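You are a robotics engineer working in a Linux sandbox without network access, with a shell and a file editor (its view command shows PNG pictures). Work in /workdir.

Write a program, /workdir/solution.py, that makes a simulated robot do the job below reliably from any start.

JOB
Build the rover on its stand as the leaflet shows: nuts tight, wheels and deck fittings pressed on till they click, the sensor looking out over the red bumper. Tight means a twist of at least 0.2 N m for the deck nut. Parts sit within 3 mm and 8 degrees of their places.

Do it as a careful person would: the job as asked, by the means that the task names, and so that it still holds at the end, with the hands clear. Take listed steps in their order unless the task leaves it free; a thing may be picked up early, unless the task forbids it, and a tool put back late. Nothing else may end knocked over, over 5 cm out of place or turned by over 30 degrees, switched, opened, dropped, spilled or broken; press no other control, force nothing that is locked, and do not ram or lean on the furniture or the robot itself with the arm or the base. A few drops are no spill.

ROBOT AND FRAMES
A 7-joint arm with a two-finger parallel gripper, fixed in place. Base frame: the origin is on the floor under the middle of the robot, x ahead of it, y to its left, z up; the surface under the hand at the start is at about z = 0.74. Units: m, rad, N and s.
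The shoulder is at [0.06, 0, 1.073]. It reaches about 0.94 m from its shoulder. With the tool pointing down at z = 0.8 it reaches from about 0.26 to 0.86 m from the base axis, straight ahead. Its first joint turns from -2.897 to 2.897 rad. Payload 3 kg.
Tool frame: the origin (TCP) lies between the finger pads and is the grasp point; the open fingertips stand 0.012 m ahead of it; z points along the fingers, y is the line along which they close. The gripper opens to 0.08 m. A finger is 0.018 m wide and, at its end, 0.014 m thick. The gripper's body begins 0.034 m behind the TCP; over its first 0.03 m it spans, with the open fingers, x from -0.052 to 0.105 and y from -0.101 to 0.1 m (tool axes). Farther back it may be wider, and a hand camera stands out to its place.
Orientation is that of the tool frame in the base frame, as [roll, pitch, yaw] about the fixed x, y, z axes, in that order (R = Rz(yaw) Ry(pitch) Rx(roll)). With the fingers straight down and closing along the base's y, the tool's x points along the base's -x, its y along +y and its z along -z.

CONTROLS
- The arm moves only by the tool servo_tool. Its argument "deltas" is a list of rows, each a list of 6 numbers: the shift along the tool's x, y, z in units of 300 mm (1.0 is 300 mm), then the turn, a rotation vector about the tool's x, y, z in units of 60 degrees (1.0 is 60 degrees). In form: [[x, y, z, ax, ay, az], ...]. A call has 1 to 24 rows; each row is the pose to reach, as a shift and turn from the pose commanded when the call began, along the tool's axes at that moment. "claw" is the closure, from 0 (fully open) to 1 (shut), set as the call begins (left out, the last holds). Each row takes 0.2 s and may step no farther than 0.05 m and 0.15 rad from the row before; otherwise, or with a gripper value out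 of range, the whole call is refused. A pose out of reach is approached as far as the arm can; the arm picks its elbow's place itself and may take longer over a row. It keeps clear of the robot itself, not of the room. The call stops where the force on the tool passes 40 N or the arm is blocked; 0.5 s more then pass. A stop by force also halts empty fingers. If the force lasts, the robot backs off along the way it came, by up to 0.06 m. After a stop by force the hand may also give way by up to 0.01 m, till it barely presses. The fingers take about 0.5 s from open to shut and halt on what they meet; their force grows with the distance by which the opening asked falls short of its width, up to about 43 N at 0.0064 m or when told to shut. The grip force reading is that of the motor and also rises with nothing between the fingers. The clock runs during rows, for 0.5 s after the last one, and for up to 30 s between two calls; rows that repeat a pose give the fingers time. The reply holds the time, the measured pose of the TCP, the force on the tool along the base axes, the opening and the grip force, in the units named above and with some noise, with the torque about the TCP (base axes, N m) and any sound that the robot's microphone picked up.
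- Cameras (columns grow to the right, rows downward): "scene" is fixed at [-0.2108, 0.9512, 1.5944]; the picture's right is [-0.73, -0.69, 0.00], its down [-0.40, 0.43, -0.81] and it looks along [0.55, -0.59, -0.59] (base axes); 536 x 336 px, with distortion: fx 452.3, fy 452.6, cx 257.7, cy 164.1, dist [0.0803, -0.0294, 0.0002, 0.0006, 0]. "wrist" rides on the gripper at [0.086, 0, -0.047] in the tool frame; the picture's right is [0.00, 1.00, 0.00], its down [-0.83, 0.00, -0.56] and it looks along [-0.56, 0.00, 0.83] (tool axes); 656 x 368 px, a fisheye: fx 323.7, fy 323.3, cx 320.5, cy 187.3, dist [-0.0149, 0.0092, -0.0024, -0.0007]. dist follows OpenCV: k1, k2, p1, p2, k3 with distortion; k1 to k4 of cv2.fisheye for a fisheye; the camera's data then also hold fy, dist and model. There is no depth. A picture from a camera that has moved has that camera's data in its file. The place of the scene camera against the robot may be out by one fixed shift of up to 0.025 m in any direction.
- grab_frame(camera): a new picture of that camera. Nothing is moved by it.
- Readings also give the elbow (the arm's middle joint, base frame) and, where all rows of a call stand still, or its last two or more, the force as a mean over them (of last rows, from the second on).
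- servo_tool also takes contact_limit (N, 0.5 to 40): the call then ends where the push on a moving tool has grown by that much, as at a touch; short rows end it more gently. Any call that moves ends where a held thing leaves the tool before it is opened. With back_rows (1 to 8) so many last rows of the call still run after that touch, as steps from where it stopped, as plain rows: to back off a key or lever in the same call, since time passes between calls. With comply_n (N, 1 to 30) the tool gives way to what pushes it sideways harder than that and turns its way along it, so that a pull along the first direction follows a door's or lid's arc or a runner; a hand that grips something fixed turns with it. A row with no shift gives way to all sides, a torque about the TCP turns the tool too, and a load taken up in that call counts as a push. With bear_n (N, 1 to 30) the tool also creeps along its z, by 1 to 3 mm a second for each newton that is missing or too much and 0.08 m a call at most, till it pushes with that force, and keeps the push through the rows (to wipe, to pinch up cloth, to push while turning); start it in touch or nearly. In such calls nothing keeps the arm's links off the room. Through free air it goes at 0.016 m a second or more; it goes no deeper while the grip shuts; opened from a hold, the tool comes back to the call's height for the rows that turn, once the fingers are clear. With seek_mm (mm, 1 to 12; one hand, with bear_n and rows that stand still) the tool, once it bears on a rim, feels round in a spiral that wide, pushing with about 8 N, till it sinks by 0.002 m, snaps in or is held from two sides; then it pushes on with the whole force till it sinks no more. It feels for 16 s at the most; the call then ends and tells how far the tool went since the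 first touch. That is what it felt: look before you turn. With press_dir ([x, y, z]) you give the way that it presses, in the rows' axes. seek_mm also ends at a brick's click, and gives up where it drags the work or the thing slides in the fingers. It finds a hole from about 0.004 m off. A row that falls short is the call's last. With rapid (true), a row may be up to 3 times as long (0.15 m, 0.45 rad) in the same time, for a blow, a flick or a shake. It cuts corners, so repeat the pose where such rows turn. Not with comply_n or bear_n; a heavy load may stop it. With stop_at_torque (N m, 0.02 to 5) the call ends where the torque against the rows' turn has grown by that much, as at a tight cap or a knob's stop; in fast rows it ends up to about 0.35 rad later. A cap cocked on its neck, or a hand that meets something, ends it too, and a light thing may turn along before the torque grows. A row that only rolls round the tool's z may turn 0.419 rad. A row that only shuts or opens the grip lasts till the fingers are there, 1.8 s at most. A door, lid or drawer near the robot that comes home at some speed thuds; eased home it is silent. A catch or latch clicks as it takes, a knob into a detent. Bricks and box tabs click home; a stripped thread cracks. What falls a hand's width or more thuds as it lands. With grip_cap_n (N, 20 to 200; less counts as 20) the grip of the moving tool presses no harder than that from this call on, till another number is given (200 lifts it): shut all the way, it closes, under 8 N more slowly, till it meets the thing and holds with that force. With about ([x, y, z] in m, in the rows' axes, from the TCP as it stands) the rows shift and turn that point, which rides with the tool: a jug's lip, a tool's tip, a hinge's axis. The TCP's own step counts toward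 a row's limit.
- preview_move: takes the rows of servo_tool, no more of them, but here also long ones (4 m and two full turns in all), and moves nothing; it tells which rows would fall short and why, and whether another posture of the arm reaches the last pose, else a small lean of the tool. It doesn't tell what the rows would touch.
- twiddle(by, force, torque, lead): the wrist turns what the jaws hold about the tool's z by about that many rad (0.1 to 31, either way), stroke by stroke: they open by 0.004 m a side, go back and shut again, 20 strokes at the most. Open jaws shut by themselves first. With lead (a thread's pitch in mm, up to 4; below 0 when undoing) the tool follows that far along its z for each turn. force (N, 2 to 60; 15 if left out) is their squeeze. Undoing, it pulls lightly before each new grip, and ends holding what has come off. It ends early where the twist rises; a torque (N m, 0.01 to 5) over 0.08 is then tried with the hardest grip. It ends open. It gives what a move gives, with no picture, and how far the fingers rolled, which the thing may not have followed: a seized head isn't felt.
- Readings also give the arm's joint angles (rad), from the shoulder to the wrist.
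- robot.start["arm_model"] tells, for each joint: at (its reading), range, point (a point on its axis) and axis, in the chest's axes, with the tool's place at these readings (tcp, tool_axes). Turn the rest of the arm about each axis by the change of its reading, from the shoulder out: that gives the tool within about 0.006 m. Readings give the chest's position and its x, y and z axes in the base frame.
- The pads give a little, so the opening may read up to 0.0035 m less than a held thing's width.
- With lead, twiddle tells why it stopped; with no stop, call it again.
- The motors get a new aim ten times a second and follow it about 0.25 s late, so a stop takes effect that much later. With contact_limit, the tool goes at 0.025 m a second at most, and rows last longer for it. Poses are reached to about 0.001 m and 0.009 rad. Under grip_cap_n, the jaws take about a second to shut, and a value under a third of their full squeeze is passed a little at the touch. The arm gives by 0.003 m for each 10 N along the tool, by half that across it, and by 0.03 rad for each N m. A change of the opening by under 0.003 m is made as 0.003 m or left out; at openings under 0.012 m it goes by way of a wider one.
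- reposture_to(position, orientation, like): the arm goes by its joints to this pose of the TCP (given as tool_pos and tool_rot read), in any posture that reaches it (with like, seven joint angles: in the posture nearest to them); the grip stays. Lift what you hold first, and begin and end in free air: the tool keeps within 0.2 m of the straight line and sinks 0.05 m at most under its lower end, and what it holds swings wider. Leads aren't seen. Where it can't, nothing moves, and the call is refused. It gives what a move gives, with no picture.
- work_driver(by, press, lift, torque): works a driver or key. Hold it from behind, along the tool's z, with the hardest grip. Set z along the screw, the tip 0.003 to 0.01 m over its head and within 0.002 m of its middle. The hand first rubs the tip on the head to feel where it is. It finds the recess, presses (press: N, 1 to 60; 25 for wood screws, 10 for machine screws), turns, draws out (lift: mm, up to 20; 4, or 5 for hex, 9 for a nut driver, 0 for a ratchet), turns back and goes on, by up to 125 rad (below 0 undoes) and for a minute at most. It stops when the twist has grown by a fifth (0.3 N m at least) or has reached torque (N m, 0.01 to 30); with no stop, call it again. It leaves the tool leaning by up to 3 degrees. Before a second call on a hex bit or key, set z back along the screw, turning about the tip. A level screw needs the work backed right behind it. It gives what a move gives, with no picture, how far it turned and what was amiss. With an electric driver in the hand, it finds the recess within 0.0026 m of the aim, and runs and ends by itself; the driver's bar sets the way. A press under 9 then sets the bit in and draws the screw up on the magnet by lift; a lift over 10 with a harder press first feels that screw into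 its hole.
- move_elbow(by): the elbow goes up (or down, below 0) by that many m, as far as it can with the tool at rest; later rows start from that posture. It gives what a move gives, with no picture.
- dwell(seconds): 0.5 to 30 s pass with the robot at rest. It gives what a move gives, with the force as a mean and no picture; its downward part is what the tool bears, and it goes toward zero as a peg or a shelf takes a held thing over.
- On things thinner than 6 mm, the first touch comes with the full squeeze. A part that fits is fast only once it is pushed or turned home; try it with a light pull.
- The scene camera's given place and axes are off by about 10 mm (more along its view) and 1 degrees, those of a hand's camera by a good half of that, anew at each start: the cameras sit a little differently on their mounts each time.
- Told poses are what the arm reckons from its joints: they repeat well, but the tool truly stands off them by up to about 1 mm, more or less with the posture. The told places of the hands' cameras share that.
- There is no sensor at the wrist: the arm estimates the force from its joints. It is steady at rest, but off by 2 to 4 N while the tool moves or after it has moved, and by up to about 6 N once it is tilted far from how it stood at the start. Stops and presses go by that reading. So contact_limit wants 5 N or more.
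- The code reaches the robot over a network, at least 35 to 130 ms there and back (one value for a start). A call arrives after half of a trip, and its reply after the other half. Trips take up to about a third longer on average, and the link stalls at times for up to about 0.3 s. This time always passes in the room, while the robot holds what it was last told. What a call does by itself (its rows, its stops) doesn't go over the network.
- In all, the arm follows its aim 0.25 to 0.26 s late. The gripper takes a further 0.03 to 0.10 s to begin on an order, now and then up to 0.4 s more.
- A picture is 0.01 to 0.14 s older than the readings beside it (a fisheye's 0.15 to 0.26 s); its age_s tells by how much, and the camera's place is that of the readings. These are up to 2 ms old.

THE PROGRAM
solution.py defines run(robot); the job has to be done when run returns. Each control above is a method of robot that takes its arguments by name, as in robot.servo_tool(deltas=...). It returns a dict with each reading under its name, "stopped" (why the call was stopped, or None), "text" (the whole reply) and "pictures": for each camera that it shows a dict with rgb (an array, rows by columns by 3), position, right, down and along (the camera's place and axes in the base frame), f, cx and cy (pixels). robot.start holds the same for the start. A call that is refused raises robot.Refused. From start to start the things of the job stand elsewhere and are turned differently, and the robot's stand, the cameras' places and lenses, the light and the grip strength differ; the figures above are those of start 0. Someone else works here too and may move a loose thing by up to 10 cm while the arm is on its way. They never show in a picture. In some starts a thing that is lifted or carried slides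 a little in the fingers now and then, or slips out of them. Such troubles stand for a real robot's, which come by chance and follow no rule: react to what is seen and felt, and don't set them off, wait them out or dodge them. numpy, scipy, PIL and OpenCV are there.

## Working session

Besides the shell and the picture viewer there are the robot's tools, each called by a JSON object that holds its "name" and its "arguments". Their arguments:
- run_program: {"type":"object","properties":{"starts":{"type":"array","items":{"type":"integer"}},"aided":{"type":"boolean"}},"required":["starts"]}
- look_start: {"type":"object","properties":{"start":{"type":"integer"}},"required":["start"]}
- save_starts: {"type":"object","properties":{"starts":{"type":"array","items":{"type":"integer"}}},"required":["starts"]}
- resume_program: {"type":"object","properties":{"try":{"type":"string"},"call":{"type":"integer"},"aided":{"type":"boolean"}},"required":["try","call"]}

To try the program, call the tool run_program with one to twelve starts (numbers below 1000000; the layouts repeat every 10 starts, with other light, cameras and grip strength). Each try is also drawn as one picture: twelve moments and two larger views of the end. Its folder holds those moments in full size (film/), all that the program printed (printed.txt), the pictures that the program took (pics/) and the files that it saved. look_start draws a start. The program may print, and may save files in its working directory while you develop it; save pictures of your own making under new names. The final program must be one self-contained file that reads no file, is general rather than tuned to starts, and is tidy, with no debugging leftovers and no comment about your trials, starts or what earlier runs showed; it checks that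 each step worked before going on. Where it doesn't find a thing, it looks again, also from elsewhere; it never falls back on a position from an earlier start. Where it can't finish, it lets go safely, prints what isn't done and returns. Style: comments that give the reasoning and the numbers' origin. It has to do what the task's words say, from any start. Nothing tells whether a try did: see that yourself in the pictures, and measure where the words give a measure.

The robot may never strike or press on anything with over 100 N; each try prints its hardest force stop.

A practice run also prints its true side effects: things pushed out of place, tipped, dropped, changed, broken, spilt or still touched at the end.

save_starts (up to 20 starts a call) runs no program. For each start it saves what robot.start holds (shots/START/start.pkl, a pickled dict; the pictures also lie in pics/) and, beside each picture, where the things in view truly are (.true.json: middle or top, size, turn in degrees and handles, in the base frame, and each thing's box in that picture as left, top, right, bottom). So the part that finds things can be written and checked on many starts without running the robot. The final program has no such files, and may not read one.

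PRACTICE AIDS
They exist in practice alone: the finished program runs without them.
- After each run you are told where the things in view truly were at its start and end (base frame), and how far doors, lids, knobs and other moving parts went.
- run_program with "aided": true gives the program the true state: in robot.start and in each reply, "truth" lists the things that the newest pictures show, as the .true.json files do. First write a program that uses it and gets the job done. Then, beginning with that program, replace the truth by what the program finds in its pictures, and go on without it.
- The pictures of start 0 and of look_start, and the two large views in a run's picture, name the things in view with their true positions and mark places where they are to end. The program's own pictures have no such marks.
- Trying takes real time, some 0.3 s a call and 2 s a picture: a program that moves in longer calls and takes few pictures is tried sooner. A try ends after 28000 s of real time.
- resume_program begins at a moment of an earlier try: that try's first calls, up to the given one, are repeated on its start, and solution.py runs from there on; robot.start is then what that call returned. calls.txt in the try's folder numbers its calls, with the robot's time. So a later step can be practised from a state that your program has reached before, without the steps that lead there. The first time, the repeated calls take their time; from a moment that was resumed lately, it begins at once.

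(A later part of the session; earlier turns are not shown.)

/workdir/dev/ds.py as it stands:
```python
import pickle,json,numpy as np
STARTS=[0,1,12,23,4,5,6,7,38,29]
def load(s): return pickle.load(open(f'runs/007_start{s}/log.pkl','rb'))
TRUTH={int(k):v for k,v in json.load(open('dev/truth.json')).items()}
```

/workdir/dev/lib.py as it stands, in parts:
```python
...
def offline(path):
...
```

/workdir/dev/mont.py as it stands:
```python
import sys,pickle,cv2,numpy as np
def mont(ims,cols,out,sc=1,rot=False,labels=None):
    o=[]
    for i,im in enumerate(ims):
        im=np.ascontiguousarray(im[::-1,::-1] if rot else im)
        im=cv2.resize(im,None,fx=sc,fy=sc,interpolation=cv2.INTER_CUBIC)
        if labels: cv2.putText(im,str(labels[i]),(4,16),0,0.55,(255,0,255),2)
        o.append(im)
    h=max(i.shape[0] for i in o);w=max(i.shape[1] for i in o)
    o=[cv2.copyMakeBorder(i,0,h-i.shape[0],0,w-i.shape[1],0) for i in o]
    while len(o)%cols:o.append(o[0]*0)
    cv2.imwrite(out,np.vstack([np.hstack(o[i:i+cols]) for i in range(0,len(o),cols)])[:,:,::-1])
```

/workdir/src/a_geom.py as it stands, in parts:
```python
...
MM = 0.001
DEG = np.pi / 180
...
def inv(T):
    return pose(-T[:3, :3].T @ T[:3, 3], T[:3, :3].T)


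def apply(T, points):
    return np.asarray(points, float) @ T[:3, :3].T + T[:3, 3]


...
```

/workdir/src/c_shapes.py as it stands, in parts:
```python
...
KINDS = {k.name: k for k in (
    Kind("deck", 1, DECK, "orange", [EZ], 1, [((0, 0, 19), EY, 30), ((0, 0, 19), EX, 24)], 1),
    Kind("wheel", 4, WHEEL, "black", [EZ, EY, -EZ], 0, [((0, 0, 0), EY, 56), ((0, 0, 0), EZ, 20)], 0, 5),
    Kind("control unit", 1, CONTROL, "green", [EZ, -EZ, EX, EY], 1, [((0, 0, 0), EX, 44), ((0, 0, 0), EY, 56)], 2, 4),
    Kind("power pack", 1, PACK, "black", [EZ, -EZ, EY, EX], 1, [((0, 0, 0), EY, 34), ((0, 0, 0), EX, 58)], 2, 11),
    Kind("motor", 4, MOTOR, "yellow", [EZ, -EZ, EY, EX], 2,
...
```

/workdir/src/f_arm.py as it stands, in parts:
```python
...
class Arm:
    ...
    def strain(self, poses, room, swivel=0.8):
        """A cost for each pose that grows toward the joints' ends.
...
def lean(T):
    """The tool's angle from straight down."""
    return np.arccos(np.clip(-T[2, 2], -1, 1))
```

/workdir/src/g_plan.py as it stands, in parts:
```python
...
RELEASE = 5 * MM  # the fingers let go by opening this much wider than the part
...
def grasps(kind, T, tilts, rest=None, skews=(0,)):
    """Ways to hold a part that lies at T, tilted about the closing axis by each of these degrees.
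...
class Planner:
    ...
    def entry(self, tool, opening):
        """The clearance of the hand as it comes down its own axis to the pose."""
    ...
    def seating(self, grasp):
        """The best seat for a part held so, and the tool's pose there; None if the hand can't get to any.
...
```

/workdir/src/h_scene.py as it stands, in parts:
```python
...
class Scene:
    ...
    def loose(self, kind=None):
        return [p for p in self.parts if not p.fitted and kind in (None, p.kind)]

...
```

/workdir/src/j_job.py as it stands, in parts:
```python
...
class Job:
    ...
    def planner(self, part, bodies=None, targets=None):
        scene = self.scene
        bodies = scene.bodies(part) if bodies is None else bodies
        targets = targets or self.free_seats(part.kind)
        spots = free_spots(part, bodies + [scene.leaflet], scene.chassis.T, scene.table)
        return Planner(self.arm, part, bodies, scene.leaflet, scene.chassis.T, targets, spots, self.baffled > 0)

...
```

```bash
cd /workdir; cat src/i_job.py src/j_job.py
```

```text
# ---------------------------------------------------------------------------
# Handling one part
# ---------------------------------------------------------------------------
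# How well the camera places a part between the pads, in the tool's axes.
IN_HAND = np.array([1.2 * MM, 0.8 * MM, 1 * MM, 0.3 * DEG, 2 * DEG, 0.3 * DEG])
TOUCH = 7  # N: just above the noise of the force reading


class Hand:
    def __init__(self, arm, scene):
        self.arm, self.scene = arm, scene
        self.grasp = self.origin = None  # how the part in the fingers was taken, and where it lay

    def take(self, part, grasp, planner):
        """Returns False, with the part untouched, if a close look calls for a new plan."""
        arm, scene, name = self.arm, self.scene, part.kind.name
        before = part.T
        part.failed.append(before @ grasp.hold)  # till it has worked
        arm.travel(before @ grasp.hold @ shift(z=-planner.hover), scene.room(), grasp.opening)
        if not scene.confirm(part, [arm.picture()]):
            raise Trouble(f"the {name} is not where it was")
        tool = part.T @ grasp.hold
        distance, angle = gap(before @ grasp.hold, tool)
        if distance > 5 * MM or angle > 8 * DEG or planner.entry(tool, grasp.opening) < 0.5 * GAP:
            part.failed.pop()
            return False
        for limit in (TOUCH, TOUCH + 3):  # a single touch may be the reading's noise
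            if arm.line(tool, 0.005, contact_limit=limit) or gap(arm.T, tool)[0] < 3 * MM:
                break
        else:
            self.withdraw()
            raise Trouble(f"the fingers met something on their way round the {name}")
        error = inv(tool) @ arm.T
        arm.grip(0)
        note("gripped", name, arm.opening, grasp.width, mm(error), arm.force, "lean", lean(tool) / DEG)  #D
        if not grasp.least - 4 * MM < arm.opening < grasp.width + 2.5 * MM:
            arm.grip(grasp.opening)
            self.withdraw()
            raise Trouble(f"the {name} is not squarely in the fingers")
        # The pads centre the part and square it up; only the arm's error along them stays.
        arm.load, arm.hold = part, grasp.hold @ shift(error[0, 3], 0, error[2, 3]) @ rot_y(rotvec(error)[1])
        self.grasp, self.origin = grasp, arm.T @ inv(arm.hold)
        if not arm.rows([moved(arm.T, step) for step in grasp.exit]) and arm.reading["stopped"] or not self.holding():
            raise Trouble(f"the {name} did not come along")
        part.failed.pop()
        return True

    def holding(self):
        return self.arm.opening > self.grasp.least - 5 * MM

    def withdraw(self):
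        self.arm.line(self.arm.T @ shift(z=-HOVER))

    def release(self, spare):
        """Open by this much more than the part's width, and draw the hand back."""
        self.arm.load = None
        self.arm.grip(self.arm.opening + spare + 2 * MM)  # the opening reads up to 2 mm short
        self.withdraw()

    def check_hold(self, picture):
        """See whether the part has slid down between the pads, and allow for that."""
        arm, part = self.arm, self.arm.load
        others, trials = near(part, self.scene.bodies()), []
        for drop in np.array([0, 3, 5, 7, 9, 11]) * MM:
            seen = Part(part.kind, moved(part.T, -drop * EZ))
            trials.append((fit(seen, [picture], others, IN_HAND, arm.T, (4, 3, 2, 2))[0], (part.middle - seen.middle)[2]))
        share, drop = max(trials)
        note("in hand", part.kind.name, trials[0][0], share, drop / MM, arm.opening, truly(arm.load, arm.T))  #D
        if share > 0.42 and drop > 2.2 * MM:  # a chance match stays under 0.4; the camera is good to 2 mm
            note("SLID")  #D
            part.T = moved(part.T, -drop * EZ)
            arm.hold = inv(part.T) @ arm.T

    def put(self, T, steps=(0.033 * EZ, 0.012 * EZ)):
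        """Set the part down at T, coming in by these steps.  It may hang up to 12 mm lower than it was taken."""
        arm, part = self.arm, self.arm.load
        arm.travel(moved(T @ arm.hold, steps[0]), self.scene.room())
        tool = T @ arm.hold
        if arm.rows([moved(tool, step) for step in steps], contact_limit=TOUCH + 3):
            arm.line(moved(tool, -0.008 * EZ), 0.003, contact_limit=TOUCH)
        note("put", part.kind.name, mm(inv(T) @ part.T))  #D
        if not self.holding():
            raise Trouble(f"the {part.kind.name} has slipped out")
        if gap(arm.T, tool)[0] > 0.012 and T is not self.origin:
            arm.line(moved(arm.T, 0.03 * EZ))
            raise Trouble(f"something is where the {part.kind.name} was to be set down")
        arm.line(moved(arm.T, 0.7 * MM * EZ))  # so that it does not spring when it is let go
        part.T, part.vouched = T, False
        self.release(self.grasp.opening - self.grasp.width if T is self.origin else 2 * RELEASE)

    def put_back(self):
        self.put(self.origin, self.grasp.exit[::-1])

    def install(self, seat, goal):
        """Fit the part in the hand; goal is its pose on the seat, in the chassis' frame."""
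        arm, scene = self.arm, self.scene
        part, chassis, name = arm.load, scene.chassis, arm.load.kind.name
        way = chassis.T[:3, :3] @ seat.way

        def tool(short):
            return moved(chassis.T @ goal @ arm.hold, -way * short)

        def short():
            return (tool(0)[:3, 3] - arm.T[:3, 3]) @ way

        def home():
            note("   short", short() / MM, mm(inv(tool(short())) @ arm.T))  #D
            if not self.holding():
                raise Trouble(f"the {name} has slipped out")
            return "snap" in arm.heard if seat.clicks else short() < seat.loose + 2 * MM

        def bear(force, **options):
            arm.rows([arm.T] * 3, bear_n=force, press_dir=[float(v) for v in way @ arm.T[:3, :3]], **options)

        arm.travel(tool(seat.entry + 0.025), scene.room())
        picture = arm.picture()
        self.check_hold(picture)
        scene.refit_rover([picture])
        arm.heard, seat.tries = "", seat.tries + 1
        if arm.line(tool(seat.entry + 0.011)) and self.holding():
            arm.line(tool(-0.006), 0.003, contact_limit=10)
        # On the rim the hand feels for the hole.  Push fits catch 3 mm before home, and take up to 30 N.
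        if not home() and not seat.clicks:
            bear(12)
        if not home() and (short() > 3.5 * MM or not seat.clicks):
            bear(25 if seat.clicks else 12, seek_mm=4 if seat.tries == 1 else 6)
        for force in (18, 28, 38) * seat.clicks:
            if not home() and short() < seat.entry - 3 * MM:
                arm.line(tool(-0.016), 0.002, contact_limit=force)
        done = home()
        self.ease(way)
        # A push fit that has gone part of the way on is not pulled off again: the rover would come with it.
        if not done and short() > seat.entry - 3 * MM:
            arm.line(tool(seat.entry + 0.025))
            raise Trouble(f"the {name} did not find its seat")
        part.T = chassis.T @ goal
        self.finish(seat, part, done)

    def ease(self, way):
        """Take the push off.  The arm gives 0.3 mm for each N."""
        if -self.arm.force @ way > 6:
            self.arm.line(moved(self.arm.T, way * (self.arm.force @ way) * 0.35 * MM))

    def rescue(self, seat, part, home, tool, width):
        """Finish a part that lies on its own seat.  At home, `tool` would hold it across this width."""
        arm = self.arm
        arm.travel(tool @ shift(z=-HOVER), self.scene.room(), width + 2 * RELEASE)
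        if seat.loose:
            arm.line(moved(tool, (part.T[2, 3] - home[2, 3]) * EZ), 0.005, contact_limit=TOUCH + 3)
            arm.grip(0)
        part.T = home
        self.finish(seat, part, False)

    def finish(self, seat, part, home):
        """Screw or press home what is not yet, leave it, and check that it sits."""
        arm, scene = self.arm, self.scene
        part.fitted, seat.part = True, part
        try:
            if seat.loose:
                self.screw(part.T[:3, 3])
            if arm.load or seat.loose:
                self.release(RELEASE)
            if not (home or self.press(seat) if seat.clicks else scene.seated(part)):
                raise Trouble(f"the {part.kind.name} does not sit on its seat")
        except Trouble:
            seat.part = arm.load = None
            scene.parts.remove(part)
            raise
        if part.kind.name in ("nut", "wheel"):  # these turn or shove the rover in its stand
            scene.refit_rover(scene.views(scene.chassis.middle, CLOSE, (0,)))

    def press(self, seat):
        """Push a part home with the tips of the shut fingers.  Returns whether it clicked or was home already."""
        arm, part = self.arm, seat.part
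        way = self.scene.chassis.T[:3, :3] @ seat.way
        back = part.T[:3, 3] + way * (apply(part.T, part.shape.points) - part.T[:3, 3]).dot(way).min()
        # On a wheel's cap it is the edge of the fingertips that bears, so the hand leans out by 11 degrees.
        tool = frame(0.2 * way - EZ, way * np.sign(arm.T[:3, 0] @ way) if abs(way[2]) < 0.5 else arm.T[:3, 0], back)
        tool = tool @ shift(-9 * MM * round(tool[:3, 0] @ way), 0, -12 * MM)
        start = moved(tool, -way * (seat.entry + 0.01))
        arm.travel(start, self.scene.room(), 0)
        arm.heard = ""
        for force in (20, 38):
            if "snap" not in arm.heard:
                arm.line(moved(tool, 0.016 * way), 0.002, contact_limit=force)
        self.ease(way)
        short = (tool[:3, 3] - arm.T[:3, 3]) @ way
        note("pressed", short / MM, arm.heard)  #D
        arm.line(start)
        return "snap" in arm.heard or -3 * MM < short < 1 * MM

    def screw(self, axis):
        """Run the nut down its thread (1 mm pitch, about 40 rad) and tighten it to well over 0.2 N m."""
        arm = self.arm
        arm.load = None
        arm.grip(arm.opening + 9 * MM)
        arm.line(frame(-EZ, arm.T[:3, 0], np.r_[axis[:2], arm.T[2, 3]]))
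        for call in range(6):  # the wrist gets about 17 rad done in a call
            risen = "stopped" in arm.call("twiddle", by=31, force=20, torque=0.45, lead=1)["text"]
            if (risen or call >= 2) and self.tight():
                return
        print("The twist of a nut could not be felt to rise; it was turned till the pads slipped.")

    def tight(self):
        """Whether the nut, tried slowly with the hardest grip, stands up to 0.22 N m within 0.15 rad."""
        arm = self.arm
        arm.rows([arm.T @ rot_z(-0.14 * k) for k in range(1, 6)])
        arm.rows([arm.T @ rot_z(0.1 * k) for k in range(1, 3)])  # takes up the joint's own friction
        arm.grip(0)
        arm.rows([arm.T @ rot_z(0.015 * k) for k in range(1, 11)], stop_at_torque=0.22)
        tight = "torque grew" in arm.reading["text"]
        arm.grip(arm.opening + 9 * MM)
        return tight


# ---------------------------------------------------------------------------
# The job
# ---------------------------------------------------------------------------
class Stuck(Exception):
    """Trying again would not help."""


class Job:
    def __init__(self, robot):
        self.arm = Arm(robot)
        self.scene = Scene(self.arm)
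        self.hand = Hand(self.arm, self.scene)
        self.steps = seats()
        self.spot = None  # where to look after a trouble, if not where the hand is
        self.baffled = 0  # how often in a row no plan was found

    def free_seats(self, kind=None):
        return [seat for step in self.steps for seat in step if kind in (None, seat.kind) and not seat.part]

    def planner(self, part, bodies=None, targets=None):
        scene = self.scene
        bodies = scene.bodies(part) if bodies is None else bodies
        targets = targets or self.free_seats(part.kind)
        spots = free_spots(part, bodies + [scene.leaflet], scene.chassis.T, scene.table)
        return Planner(self.arm, part, bodies, scene.leaflet, scene.chassis.T, targets, spots, self.baffled > 0)

    def rescue(self, part):
        """Finish a part that has come down on a seat of its own."""
        chassis = self.scene.chassis.T
        for seat in self.free_seats(part.kind):
            offset = seat.T[:3, 3] - apply(inv(chassis), part.T[:3, 3])
            short = offset @ seat.way
            home = min((chassis @ seat.T @ S for S in part.kind.alike), key=lambda T: gap(T, part.T)[1])
            if np.linalg.norm(offset - short * seat.way) < 2.5 * MM and gap(home, part.T)[1] < 12 * DEG and \
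                    -3 * MM < short < (seat.entry - MM if seat.clicks else seat.loose + 2.5 * MM):
                planner = self.planner(part, targets=[seat])
                for grasp in filter(planner.seating, grasps(part.kind, home, (0,))):
                    note("RESCUE", part.kind.name, short / MM)  #D
                    self.hand.rescue(seat, part, home, planner.seating(grasp)[1], grasp.width)
                    return True
        return False

    def fit_directly(self, part):
        planner = self.planner(part)
        plan = planner.direct(part.T)
        if plan:
            grasp, seat, tool = plan
            goal = inv(self.scene.chassis.T) @ tool @ inv(grasp.hold)
            note("FIT", part.kind.name, part.middle, "cost", grasp.cost)  #D
            if self.hand.take(part, grasp, planner):
                self.hand.install(seat, goal)
        return bool(plan)

    def move(self, part):
        """Set the part down where, or the way up that, it is nearer to being fitted."""
        planner = self.planner(part)
        plan = planner.staged(part.T)
        if plan:
            grasp, place = plan
            note("MOVE", part.kind.name, part.middle, "cost", grasp.cost, "to", place[:3, 3], place[2, :3])  #D
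            if self.hand.take(part, grasp, planner):
                self.hand.put(place)
        return bool(plan)

    def make_room(self, part):
        """Move a loose neighbour that keeps the hand from the part."""
        scene = self.scene
        effort = self.planner(part).effort(part.T)
        for other in sorted(near(part, scene.loose(), 0.11), key=lambda p: np.linalg.norm(p.middle - part.middle)):
            if self.planner(part, scene.bodies(part, other)).effort(part.T) < effort - 0.3 and self.move(other):
                return True
        return False

    def threatened(self, part):
        """Whether the rover, as it grows, will come to be in the way of this part."""
        scene = self.scene
        if np.linalg.norm(part.middle - scene.chassis.middle) > 0.25 or part.cleared is part.T:
            return False
        number = next(i for i, step in enumerate(self.steps) if step[0].kind is part.kind)
        now = [b for b in scene.bodies() if b not in scene.loose()]
        coming = [Body(seat.kind.shape, scene.chassis.T @ seat.T)
                  for step in self.steps[:number + 1] for seat in step if not seat.part]
        if self.planner(part, now + coming).effort(part.T) > self.planner(part, now).effort(part.T) + 3:
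            return True
        part.cleared = part.T
        return False

    def advance(self, kind):
        """Fit one part of this kind, or bring one nearer to being fitted."""
        scene = self.scene
        if not scene.loose(kind):
            scene.sweep()
        own = scene.loose(kind)
        if not own:
            raise Stuck(f"a {kind.name} is nowhere to be seen")
        if any(map(self.rescue, own)):
            return
        first = [p for p in scene.loose() if self.threatened(p)]
        for action, parts in ((self.fit_directly, [p for p in first if p in own]), (self.move, first),
                              (self.make_room, first), (self.fit_directly, own), (self.move, own), (self.make_room, own)):
            if any(map(action, parts)):
                self.baffled = 0
                return
        self.spot, self.baffled = own[0].middle, self.baffled + 1
        note("BAFFLED", [(np.round(apply(inv(scene.chassis.T), p.middle) / MM), p.T[2, :3]) for p in own])  #D
        raise (Trouble if self.baffled < 4 else Stuck)(f"there is no way to take a {kind.name}")

    def empty_hand(self):
        """Put back what the hand still holds.  Returns the place that it was at."""
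        arm, hand = self.arm, self.hand
        spot = apply(arm.T, [0, 0, 0 if arm.load else HOVER])
        if arm.load:
            arm.grip(0)
            if hand.holding():
                hand.put_back()
            else:
                self.scene.parts.remove(arm.load)
                hand.release(RELEASE)  # the fingers may have shut on a stud
        return spot

    def do(self, step):
        """Carry out one step of the leaflet.  After a trouble, look the place over and go on from what is there."""
        troubled = False
        for _ in range(16 + 6 * len(step)):
            if all(seat.part for seat in step):
                return
            try:
                if troubled:
                    spot = self.empty_hand()
                    self.scene.review(spot if self.spot is None else self.spot)
                troubled, self.spot = False, None
                self.advance(step[0].kind)
            except Trouble as trouble:
                print(f"Trying again, because {trouble}.")
                note("TROUBLE", trouble)  #D
                troubled = True
                DEV["troubles"] += 1  #D
                assert DEV["troubles"] < 45  #D
            checkpoint(self, step[0].kind.name)  #D
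        if not all(seat.part for seat in step):
            raise Stuck(f"a {step[0].kind.name} could not be fitted")

    def stand_clear(self):
        arm, scene = self.arm, self.scene
        try:
            self.empty_hand()
        except Trouble:  # then set it down right here
            arm.line(moved(arm.T, (TABLE_Z - arm.T[2, 3]) * EZ), 0.005, contact_limit=TOUCH)
            self.hand.release(2 * RELEASE)
        if not (scene.chassis and scene.look(scene.chassis.middle, 0.3)):
            arm.line(moved(arm.T, HOVER * EZ))


def run(robot):
    job = Job(robot)
    try:
        job.scene.survey()
        checkpoint(job, "survey")  #D
        for step in job.steps:
            job.do(step)
    except (Trouble, Stuck) as reason:
        print(f"Giving up, because {reason}.")
    job.stand_clear()
    left = [seat.kind.name for seat in job.free_seats()]
    print("Not fitted: " + ", ".join(left) + "." if left else "The rover is built.")
```

```bash
cd /workdir; cat src/z_dev.py dev/build.py dev/lib.py dev/t33.py dev/t34.py dev/t35.py dev/brief.sh
```

```text
# ---- development hooks -----------------------------------------------------
import pickle, base64, zlib, traceback
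np.set_printoptions(suppress=True, linewidth=200, precision=4)
SHAPES = dict(CHASSIS=CHASSIS, STAND=STAND, CRADLE=CRADLE, LEAFLET=LEAFLET)
DEV = dict(calls=0, log=[], clock=0, pics=0, troubles=0)


LOG = open("log.txt", "a") if "mont" not in dir() and "glob" not in dir() else None


def note(*a):
    print(f"[{DEV['calls']} t{DEV['clock']:.0f} c{time.process_time():.0f}]",
          *[round(float(x), 4) if isinstance(x, (float, np.floating)) else x for x in a], file=LOG, flush=True)


def mm(T):
    return f"{np.round(T[:3, 3] / MM, 2)} {np.round(rotvec(T) / DEG, 2)}"


class Spy:
    def __init__(self, robot):
        self._r, self.start, self.Refused = robot, dict(robot.start), robot.Refused

    def inject(self, k):
        job = DEV["job"]; arm = job.arm
        names = [f.name for f in traceback.extract_stack()]
        if not arm.load or "travel" not in names or "install" not in names or DEV.get("busy"):
            return None
        kind = arm.load.kind
        if DEV.setdefault("drops", []).count(kind.name) >= (kind.count + 1) // 2 or RNG.random() > INJECT:
            return None
        at = [apply(arm.T, np.array(d[:3]) * 0.3) for d in k["deltas"]]
        c = [i for i, p in enumerate(at) if np.linalg.norm((p - job.scene.chassis.middle)[:2]) < 0.15]
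        if not c or np.linalg.norm((at[0] - at[-1])[:2]) < 0.01:
            return None
        i = RNG.choice(c)
        DEV["busy"] = True; DEV["drops"].append(kind.name)
        self.servo_tool(deltas=k["deltas"][:i + 1])
        self.servo_tool(deltas=[[0.0] * 6] * 2, claw=closure(arm.opening + 0.006))
        r = dict(self.servo_tool(deltas=[[0.0] * 6], claw=1.0))
        DEV["busy"] = False
        note("## DROP", kind.name, "at", np.round(apply(inv(job.scene.chassis.T), at[i]) / MM))
        r["stopped"] = "the held thing left the tool"; r["text"] += "\nstopped: the held thing left the tool"
        return r

    def __getattr__(self, name):
        def call(**k):
            if INJECT and name == "servo_tool" and (r := self.inject(k)):
                return r
            DEV["calls"] += 1
            r = getattr(self._r, name)(**k)
            DEV["clock"] = r.get("clock", DEV["clock"])
            if name == "grab_frame":
                DEV["pics"] += 1
                DEV["truth"] = r.get("truth")
                arm = DEV["job"].arm
                pickle.dump(dict(data=r["pictures"], truth=r.get("truth"), state=freeze(DEV["job"])),
                            open(f"p{DEV['calls']:04d}.pkl", "wb"))
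            else:
                extra = [l for l in r["text"].split("\n") if l.split(":")[0] not in (
                    "clock", "tool_pos", "tool_rot", "force", "wrist_torque", "grip_width", "grasp_force", "joint angles",
                    "elbow", "chest position", "chest axes", "joints allow a turn about the tool's z of", "mean force")]
                o = " ".join(f"{a}={np.round(b, 3) if a != 'deltas' else len(b)}" for a, b in k.items())
                extra = [e for e in extra if not e.startswith("stops so far")]
                extra = [e.replace("the force on the tool changed by as much as was asked; the commanded pose now lies on the row's line, as far along as the tool got", "TOUCH") for e in extra]
                if extra or set(k) - {"deltas", "claw", "contact_limit", "seconds"}:
                    note("   ", name, o, "F", r["force"], "M", r["wrist_torque"], "w", r["grip_width"], extra)
            return r
        return call


def freeze(job):
    sc, arm = job.scene, job.arm
    names = {id(v): k for k, v in SHAPES.items()}
    plain = lambda o: {k: v for k, v in vars(o).items() if k not in ("shape", "kind")}
    return dict(calls=DEV["calls"], mount=arm.mount, model=DEV["model"], table=sc.table,
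                reading={k: v for k, v in arm.reading.items() if k not in ("pictures", "truth")},
                leaflet=sc.leaflet and sc.leaflet.T, fixed=[(names[id(b.shape)], b.T) for b in sc.fixed],
                parts=[(p.kind.name, plain(p)) for p in sc.parts],
                load=sc.parts.index(arm.load) if arm.load else None, hold=arm.hold,
                grasp=job.hand.grasp and vars(job.hand.grasp), origin=job.hand.origin,
                seats=[[sc.parts.index(z.part) if z.part in sc.parts else None for z in step] for step in job.steps])


def thaw(job, S):
    sc, arm = job.scene, job.arm
    DEV["calls"], arm.mount, sc.table = S["calls"], S["mount"], S["table"]
    sc.leaflet = None if S["leaflet"] is None else Body(LEAFLET, S["leaflet"])
    if S["fixed"]:
        sc.chassis = Part(ROVER, S["fixed"][0][1])
        sc.fixed = [sc.chassis] + [Body(SHAPES[n], T) for n, T in S["fixed"][1:]]
    for n, v in S["parts"]:
        p = Part(KINDS[n], v["T"])
        vars(p).update(v)
        sc.parts.append(p)
    arm.load, arm.hold = None if S["load"] is None else sc.parts[S["load"]], S["hold"]
    if S.get("grasp"):
        job.hand.grasp, job.hand.origin = Grasp(0, 0, 0, 0), S["origin"]
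        vars(job.hand.grasp).update(S["grasp"])
    for step, row in zip(job.steps, S["seats"]):
        for z, i in zip(step, row):
            z.part = None if i is None else sc.parts[i]


def checkpoint(job, what=""):
    job.arm.call("dwell", seconds=0.5)
    pickle.dump(freeze(job), open(f"s{DEV['calls']:04d}.pkl", "wb"))
    note("== CHECKPOINT", DEV["calls"], what)


def truly(body, frame=np.eye(4)):
    t = [t for t in DEV.get("truth") or [] if "centre" in t]
    if not t:
        return ""
    b = min(t, key=lambda t: np.linalg.norm(t["centre"] - body.middle))
    return f"truth {b['name']} off {np.round((body.middle - b['centre']) @ frame[:3, :3] / MM, 1)} yaw {b.get('yaw')} tilt {b.get('tilt')}"


INJECT = 0  #INJECT
RNG = np.random.default_rng()
STATE = None  #STATE
SCRIPT = None  #SCRIPT


def run(robot):
    spy = Spy(robot)
    S = STATE and pickle.loads(zlib.decompress(base64.b64decode(STATE)))
    if S:
        spy.start = {**S["reading"], **{k: v for k, v in robot.start.items()}, **S["model"]}
    DEV["model"] = {k: spy.start[k] for k in ("arm_model", "chest position", "chest axes")}
    job = DEV["job"] = Job(spy)
    if S:
        thaw(job, S)
    try:
        if SCRIPT:
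            exec(SCRIPT, {**globals(), "job": job, "arm": job.arm, "scene": job.scene})
        else:
            try:
                if not job.scene.chassis:
                    job.scene.survey()
                    checkpoint(job, "survey")
                for step in job.steps:
                    try:
                        job.do(step)
                    except Stuck as reason:
                        note("STUCK", reason); print("STUCK", reason)
                        if not INJECT or step[0].kind.name in ("deck",):
                            raise
                        k = step[0].kind; k.count -= sum(not z.part for z in step) - len(job.scene.loose(k))
                        if k.name == "motor":
                            job.steps[5][:] = [w for w, m in zip(job.steps[5], step) if m.part]
                        if k.name == "spacer":
                            job.steps[4][:] = [w for w, m in zip(job.steps[4], step) if m.part]
            except (Trouble, Stuck) as reason:
                print("GIVING UP", reason)
                note("GIVING UP", reason)
            job.stand_clear()
            print("left:", [seat.kind.name for seat in job.free_seats()])
    except Exception:
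        print(traceback.format_exc()[-600:])
        note(traceback.format_exc())
    note("end; pictures", DEV["pics"])
"""build.py [final] | [state.pkl] [script.py]"""
import sys,glob,re,base64,zlib
a=sys.argv[1:]
final='final' in a
src=''.join(open(f).read() for f in sorted(glob.glob('/workdir/src/[a-%s]_*.py'%('y' if final else 'z'))))
if final:
    src=''.join(l for l in src.splitlines(True) if not l.rstrip().endswith('#D'))
else:
    for x in a:
        if x.endswith('.pkl'): src=src.replace('STATE = None  #STATE','STATE = %r'%base64.b64encode(zlib.compress(open(x,'rb').read())).decode())
        if x.startswith('inject='): src=src.replace('INJECT = 0  #INJECT','INJECT = '+x[7:])
        if x.endswith('.py'): src=src.replace('SCRIPT = None  #SCRIPT','SCRIPT = %r'%open(x).read())
compile(src,'solution.py','exec')
open('/workdir/solution.py','w').write(src)
print(len(src.splitlines()),'lines')
import sys,glob,pickle,json; sys.path.insert(0,'dev')
for f in sorted(glob.glob('src/[a-z]_*.py')): exec(compile(open(f).read(),f,'exec'))
from mont import mont
from ds import *
np.set_printoptions(suppress=True,linewidth=170,precision=3)
def overlay(p,bodies,others=(),sc=4,pad=15,gain=120,found=True):
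    E=[Edges(p,b,[o for o in list(bodies)+list(others) if o is not b]) for b in bodies]; E=[e for e in E if len(e.points)]
    U=p.project(np.vstack([apply(b.T,b.shape.points) for b in bodies]))
    lo=np.clip(U.min(0)-pad,0,p.size-20).astype(int);hi=np.clip(U.max(0)+pad,lo+20,p.size).astype(int)
    im=np.clip(p.rgb[lo[1]:hi[1],lo[0]:hi[0]]*gain,0,255).astype(np.uint8)
    im=cv2.resize(im,None,fx=sc,fy=sc,interpolation=cv2.INTER_CUBIC)
    for e in E:
        e.search(2); r=e.misfit()
        for u,w,s,m in zip(e.pixels(),e.weight,e.strength,r):
            c=(0,255,0) if s>0.3 and abs(m)<0.7 else (255,0,255)
            cv2.circle(im,tuple((((u-lo+0.5)*sc-0.5)*4).astype(int)),5 if w>0.3 else 2,c,-1,cv2.LINE_AA,2)
    return im
class Dummy:
    class Refused(Exception): pass
def offline(path):
    S=pickle.load(open(path,'rb')); P=S if 'state' in S else None
    if P: S=P['state']
    r=Dummy(); r.start={**S['reading'],**S['model']}
    job=Job(r); thaw(job,S); DEV['job']=job; DEV['model']=S['model']
    if P:
        DEV['truth']=P['truth']
        job.pic=Picture(P['data']['wrist'],job.arm.mount,fingers(job.arm.T,job.arm.opening))
    return job
LOG=sys.stdout
import sys; FN,KN=sys.argv[1:3]; sys.argv=['x']
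exec(open('dev/lib.py').read())
job=offline(FN);sc=job.scene
for part in sc.loose(KINDS[KN]):
    pl=job.planner(part);T=part.T
    print('part',apply(inv(sc.chassis.T),part.middle),part.middle,T[:3,2],'needed',pl.turns_needed(T))
    print('spots',[np.round(apply(inv(sc.chassis.T),[*s,0])[:2]*1000) for s in pl.spots])
    for rest in sorted(part.kind.rests,key=pl.turns_needed):
        print(' rest',pl.turns_needed(rest))
        for g in itertools.islice(pl.shifts(T,rest),12):
            puts=list(itertools.islice(pl.puts(T,g),12))
            print('   cost',round(g.cost,1),'lean',round(lean(T@g.hold)/DEG),round(lean(g.rest@g.hold)/DEG),'puts',len(puts),[bool(pl.direct(p))*1 for p in puts])
import sys; FN,KN=sys.argv[1:3]; sys.argv=['x']
exec(open('dev/lib.py').read())
job=offline(FN);sc=job.scene
for part in sc.loose(KINDS[KN]):
    pl=job.planner(part);T=part.T;t=time.time()
    r=pl.staged(T);print(time.time()-t, r and (r[0].cost,apply(inv(sc.chassis.T),r[1][:3,3]),r[1][:3,2]))
import sys; FN,KN=sys.argv[1:3]; sys.argv=['x']
exec(open('dev/lib.py').read())
job=offline(FN);sc=job.scene
for b in sc.bodies()+[sc.leaflet]: print(getattr(b,'kind',None) and b.kind.name, np.round(apply(inv(sc.chassis.T),b.middle)*1000))
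print(sc.chassis.T, apply(inv(sc.chassis.T),sc.leaflet.T[:3,3]))
for part in sc.loose(KINDS[KN]):
    pl=job.planner(part);T=part.T
    for rest in part.kind.rests:
        G=grasps(part.kind,T,TILTS,rest)
        st=pl.strain([T@g.hold for g in G])
        cl=np.array([pl.room.clearance(T@g.hold,g.width+0.007) for g in G])
        ok=[g for g,s,c in zip(G,st,cl) if s<np.inf and c>=GAP]
        print(len(G),'reach',(st<np.inf).sum(),'clear',(cl>=GAP).sum(),'both',len(ok),'take',sum(pl.can_take(T,g) for g in ok[:100]))
#!/bin/bash
# compact view of a log
grep -vE "CHECKPOINT" $1 | awk '{k=$0; sub(/^\[[^]]*\]/,"",k); if (k!=p) print; p=k}' | sed -E 's/np.float64//g; s/servo_tool //; s/; the commanded pose is now the measured one//; s/ +/ /g; s/\[ /[/g' | cut -c1-${2:-190}
```

```bash
cd /workdir; bash dev/brief.sh runs/017_start127/log.txt 200 | tail -60; ls runs/017_start127/s*.pkl | tail -20
```

```text
[459 t1326 c224] MOVE wheel [0.3212 0.8456 0.7734] cost 5.2792 to [0.2952 0.5922 0.7683] [0.7071 0.7071 0. ]
[462 t1334 c225] confirm wheel [0.83, 0.83] 0.9728 [1.84 0.09 -0.44] [-0. -1.41 -0. ] truth rover wheel off [-1.6 -0.1 0.5] yaw 50.0 tilt 90
[464 t1339 c225] gripped wheel 0.0196 0.02 [0.18 0.57 0.16] [-0.2 -0.08 0.09] [0.2 0.8 -2. ] lean 44.9996
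[468 t1348 c226] deltas=7 contact_limit=7 F [0.7, -1.3, 2.5] M [-0.07, -0.03, 0.0] w 0.0196 ['stopped in row 7: TOUCH']
[468 t1348 c226] put wheel [0.04 0.56 0.13] [-0.08 -0.21 0.09]
[472 t1352 c228] FIT wheel [0.2951 0.5924 0.7683] cost 0.6261
[474 t1358 c229] confirm wheel [0.6, 0.49] 0.8338 [-0.33 0. 0.52] [-0.25 -0.05 -0. ] truth rover wheel off [-1. -0. 0.1] yaw 30.0 tilt 90
[476 t1363 c229] gripped wheel 0.0549 0.056 [-0.16 -0.38 0.21] [0.09 0.03 0.17] [0.9 0.1 -0.5] lean 0.1407
[479 t1367 c230] in hand wheel 0.8765 0.8765 1.0425 0.0549 truth rover wheel off [0.3 -0.1 -0.3] yaw 45.0 tilt 90
[479 t1367 c230] rover 0.8256 102.7803 [-0.19 0.63 -0. ] [0. 0. 0.08] truth rover deck off [-0.3 -0.3 0.5] yaw -45.0 tilt 0
[481 t1372 c230] deltas=10 contact_limit=10 F [2.5, 5.6, -0.8] M [-0.26, 0.07, 0.16] w 0.0549 ['heard: snap', 'stopped in row 10: TOUCH']
[481 t1372 c230] short -0.7934 [0. -0.96 0.38] [0.1 -0.35 -0.32]
[485 t1378 c231] rover 0.9431 251.0788 [-0.23 -0.69 0. ] [-0. 0. 0.03] truth rover deck off [-0.7 0.4 0.5] yaw -45.0 tilt 0
[486 t1380 c231] MOVE control unit [0.3928 0.3924 0.7521] cost 3.5664 to [0.2316 0.5921 0.7515] [0. 0. 1.]
[488 t1384 c232] confirm control unit [0.74] 0.8485 [0.06 0.8 -0.06] [0.09 0.04 -0.05] truth beacon light off [-72.9 57.1 4.1] yaw 70.0 tilt 90
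[490 t1390 c232] gripped control unit 0.0436 0.044 [-0.1 0.01 0.25] [-0.17 0.1 -0.07] [2.4 -1.3 -0.4] lean 24.9058
[494 t1400 c234] deltas=7 contact_limit=7 F [0.7, 0.1, 1.4] M [-0.05, -0.07, 0.01] w 0.0436 ['stopped in row 6: TOUCH']
[494 t1400 c234] put control unit [0.8 -0.33 0.74] [0.23 -0.19 -0.01]
[498 t1405 c234] FIT control unit [0.2316 0.5921 0.7515] cost 1.5246
[500 t1409 c235] confirm control unit [0.59] 0.8363 [1.18 -0.93 0.07] [0. 0.11 -0.26] truth rover wheel off [-159. 70.5 -53.4] yaw 47.0 tilt 91
[502 t1415 c235] gripped control unit 0.0556 0.056 [1.06 -0.35 -0.33] [-0.03 -0.11 -0.07] [0.5 0.4 1. ] lean 0.1138
[506 t1424 c236] ## DROP control unit at [15. -43. 87.]
[506 t1424 c236] TROUBLE the part slipped out
[516 t1437 c237] rover 0.7917 619.7719 [0.25 0.01 0. ] [-0. 0. 0.04] truth rover deck off [-0.8 0.2 0.5] yaw -45.0 tilt 0
[516 t1437 c239] gather control unit []
[516 t1437 c244] askew control unit ((0.5593577188381484), (0.8719543812069467), array([0.4366, 0.5438, 0.8322]))
[523 t1457 c248] askew close 0.5422 0.896 [436.64 543.97 832.05] [0.15 -0.12 50.68] truth drive motor off [20.6 20. 27.1] yaw 46.0 tilt 91
[523 t1457 c250] MOVE control unit [0.4366 0.544 0.8321] cost 2.6077 to [0.242 0.6024 0.7515] [0. 0. 1.]
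[526 t1470 c251] confirm control unit [0.59] 0.8945 [0.07 -0.21 0.09] [-0.05 0.01 -0.09] truth drive motor off [20.8 19.9 27.1] yaw 46.0 tilt 91
[528 t1476 c251] gripped control unit 0.0434 0.044 [0.55 -0.21 -0.06] [-0.18 0.47 0.29] [-0.2 -0.3 -0.7] lean 0.1623
[532 t1486 c253] deltas=7 contact_limit=7 F [-0.2, -0.5, -0.5] M [-0.11, -0.14, 0.03] w 0.0434 ['stopped in row 6: TOUCH']
[532 t1486 c253] put control unit [0.42 0.05 0.34] [-0.02 0.02 0.21]
[536 t1490 c253] FIT control unit [0.242 0.6024 0.7515] cost 1.586
[538 t1494 c253] confirm control unit [0.64] 0.8576 [0.07 0.2 0.13] [0. 0.04 0.22] truth rover wheel off [-148.2 79.5 -53.4] yaw 47.0 tilt 91
[540 t1500 c253] gripped control unit 0.0556 0.056 [-0.03 0.49 -0.27] [0.09 -0.15 -0.2 ] [-0.8 -0.1 -0.8] lean 0.0398
[543 t1506 c255] in hand control unit 0.8696 0.8696 -0.7259 0.0556 truth rover deck off [-12.2 1.1 -45.5] yaw -45.0 tilt 0
[543 t1506 c255] rover 0.9101 111.5592 [0.29 0.14 -0. ] [-0. 0. -0.1] truth rover deck off [-0.9 -0.1 0.5] yaw -45.0 tilt 0
[545 t1511 c255] deltas=12 contact_limit=10 F [0.8, -1.4, -0.4] M [0.07, -0.1, 0.0] w 0.0556 ['stopped in row 12: TOUCH']
[545 t1511 c255] short 1.929 [-0.25 -0.12 -0. ] [-0.09 -0.02 0.17]
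[546 t1513 c255] deltas=9 contact_limit=18 F [0.0, -1.5, 1.2] M [0.08, -0.04, -0.07] w 0.0556 ['stopped in row 7: TOUCH']
[546 t1513 c255] short 1.929 [-0.25 -0.12 -0. ] [-0.09 -0.25 0.17]
[547 t1515 c255] deltas=9 contact_limit=28 F [-1.9, -1.5, 4.3] M [-0.11, -0.15, -0.02] w 0.0556 ['heard: snap', 'stopped in row 9: TOUCH']
[547 t1515 c255] short 0.53 [-1.03 -0.06 0. ] [0.03 -0.07 -0.06]
[550 t1519 c370] BAFFLED [(array([-127., 460., -46.]), array([0. , 1. , 0.0001])), (array([138., 121., -46.]), array([0. , 1. , 0.0001]))]
[550 t1519 c370] TROUBLE there is no way to take a beacon
[557 t1561 c371] rover 0.877 4.8809 [-0. -0.19 0. ] [0. 0. 0.03] truth rover deck off [-1.1 0. 0.5] yaw -45.0 tilt 0
[557 t1561 c371] confirm beacon [0.76] 0.9445 [0.26 -0.05 -0.1 ] [-0.01 -0.98 -0. ] truth beacon light off [-0.9 -0.1 0.2] yaw 25.0 tilt 90
[557 t1561 c598] BAFFLED [(array([-127., 460., -46.]), array([0. , 1. , 0.0003])), (array([138., 121., -46.]), array([0. , 1. , 0.0001]))]
[557 t1561 c598] TROUBLE there is no way to take a beacon
[564 t1603 c599] rover 0.8799 4.8794 [-0. -0.18 0. ] [0. 0. 0.03] truth rover deck off [-1.1 0. 0.5] yaw -45.0 tilt 0
[564 t1603 c599] confirm beacon [0.78] 0.9538 [-0.02 -0.04 -0.01] [-0.01 0.67 0. ] truth beacon light off [-1. 0. 0.2] yaw 25.0 tilt 90
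[564 t1603 c810] BAFFLED [(array([-127., 460., -46.]), array([0. , 1. , 0.0005])), (array([138., 121., -46.]), array([0. , 1. , 0.0001]))]
[564 t1603 c810] TROUBLE there is no way to take a beacon
[571 t1645 c811] rover 0.9003 4.8764 [-0. -0.19 0. ] [0. 0. 0.03] truth rover deck off [-1.1 0. 0.5] yaw -45.0 tilt 0
[571 t1645 c812] confirm beacon [0.79] 0.9416 [0.02 -0.05 0.1 ] [-0.01 -1.23 -0. ] truth beacon light off [-0.8 -0.1 0.2] yaw 25.0 tilt 90
[571 t1645 c998] BAFFLED [(array([-127., 460., -46.]), array([0. , 1. , 0.0008])), (array([138., 121., -46.]), array([0. , 1. , 0.0001]))]
[571 t1645 c998] STUCK there is no way to take a beacon
[571 t1645 c1205] BAFFLED [(array([90., 239., -43.]), array([-0.9976, -0.0001, 0.0698]))]
[571 t1645 c1205] STUCK there is no way to take a sensor
[573 t1678 c1205] end; pictures 127
runs/017_start127/s0267.pkl
runs/017_start127/s0280.pkl
runs/017_start127/s0289.pkl
runs/017_start127/s0332.pkl
runs/017_start127/s0345.pkl
runs/017_start127/s0376.pkl
runs/017_start127/s0385.pkl
runs/017_start127/s0404.pkl
runs/017_start127/s0429.pkl
runs/017_start127/s0445.pkl
runs/017_start127/s0459.pkl
runs/017_start127/s0472.pkl
runs/017_start127/s0486.pkl
runs/017_start127/s0498.pkl
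runs/017_start127/s0507.pkl
runs/017_start127/s0536.pkl
runs/017_start127/s0550.pkl
runs/017_start127/s0551.pkl
runs/017_start127/s0558.pkl
runs/017_start127/s0565.pkl
```

```bash
cd /workdir; export OMP_NUM_THREADS=1; cat > dev/t40.py <<'E'
import sys; FN,KN=sys.argv[1:3]; sys.argv=['x']
exec(open('dev/lib.py').read())
job=offline(FN);sc=job.scene
for b in sc.parts: print(b.kind.name, b.fitted, np.round(apply(inv(sc.chassis.T),b.middle)*1000), np.round((inv(sc.chassis.T)@b.T)[:3,2],3))
print(sc.chassis.T, sc.fixed[1].T)
part=sc.loose(KINDS[KN])[0]
pl=job.planner(part)
for seat,G in pl.goals[:1]+pl.goals[-1:]:
    for g in grasps(part.kind,G,(0,))[::3]:
        tool=G@g.hold
        print(round(lean(tool)/DEG,1), pl.strain([tool]), pl.entry(tool,g.width+RELEASE)/MM, pl.seating(g) is not None)
E
timeout 200 python3 dev/t40.py runs/017_start127/s0551.pkl beacon
```

```text
deck True [12. -0. 32.] [ 0.    -0.     0.996]
wheel True [ 58. -65.  11.] [ 0.    -0.997  0.   ]
wheel True [58. 65. 11.] [-0.     0.997 -0.   ]
power pack True [ 0. -0.  9.] [ 0.    -0.     0.996]
motor True [39. 48. 11.] [-0.     0.    -0.996]
motor True [ 39. -48.  11.] [ 0.    -0.     0.996]
nut True [-52.   0.  33.] [ 0.    -0.     0.996]
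beacon False [-127.  460.  -46.] [-0.944  0.329  0.   ]
beacon False [138. 121. -46.] [-0.909 -0.415  0.   ]
sensor False [ 90. 239. -43.] [ 0.707 -0.702  0.07 ]
spacer True [-52.   0.  11.] [ 0.    -0.     0.996]
motor True [-39. -48.  11.] [-0.     0.    -0.996]
motor True [-39.  48.  11.] [ 0.    -0.     0.996]
spacer True [52.  0. 11.] [ 0.    -0.     0.996]
nut True [52. -0. 33.] [-0.     0.    -0.996]
wheel True [-58.  65.  11.] [-0.     0.997 -0.   ]
wheel True [-58. -65.  11.] [ 0.    -0.997  0.   ]
control unit True [ 0. -0. 37.] [ 0.    -0.     0.994]
[[-0.705  0.708 -0.     0.476]
 [-0.709 -0.704 -0.     0.518]
 [-0.    -0.     0.998  0.795]
 [ 0.     0.     0.     1.   ]] [[-0.707  0.707 -0.     0.476]
 [-0.707 -0.707 -0.     0.52 ]
 [-0.    -0.     1.     0.794]
 [ 0.     0.     0.     1.   ]]
5.4 [0.044] 2.84349212686337 False
5.4 [0.191] 2.8434908836101007 False
5.4 [0.44] 2.843488440358033 False
5.4 [2.128] 0.0 False
5.4 [0.486] 2.84349212686337 False
5.4 [0.221] 2.8434908836101007 False
5.4 [0.059] 2.843488440358033 False
5.4 [0.] 0.0 False
5.4 [0.009] 2.8434909200459724 False
5.4 [0.104] 0.0 False
5.4 [0.302] 0.9890673741037702 False
5.4 [0.603] 2.843489502316323 False
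5.4 [0.645] 2.8434909200459724 False
5.4 [0.341] 0.0 False
5.4 [0.128] 0.9890673741037702 False
5.4 [0.017] 2.843489502316323 False
```

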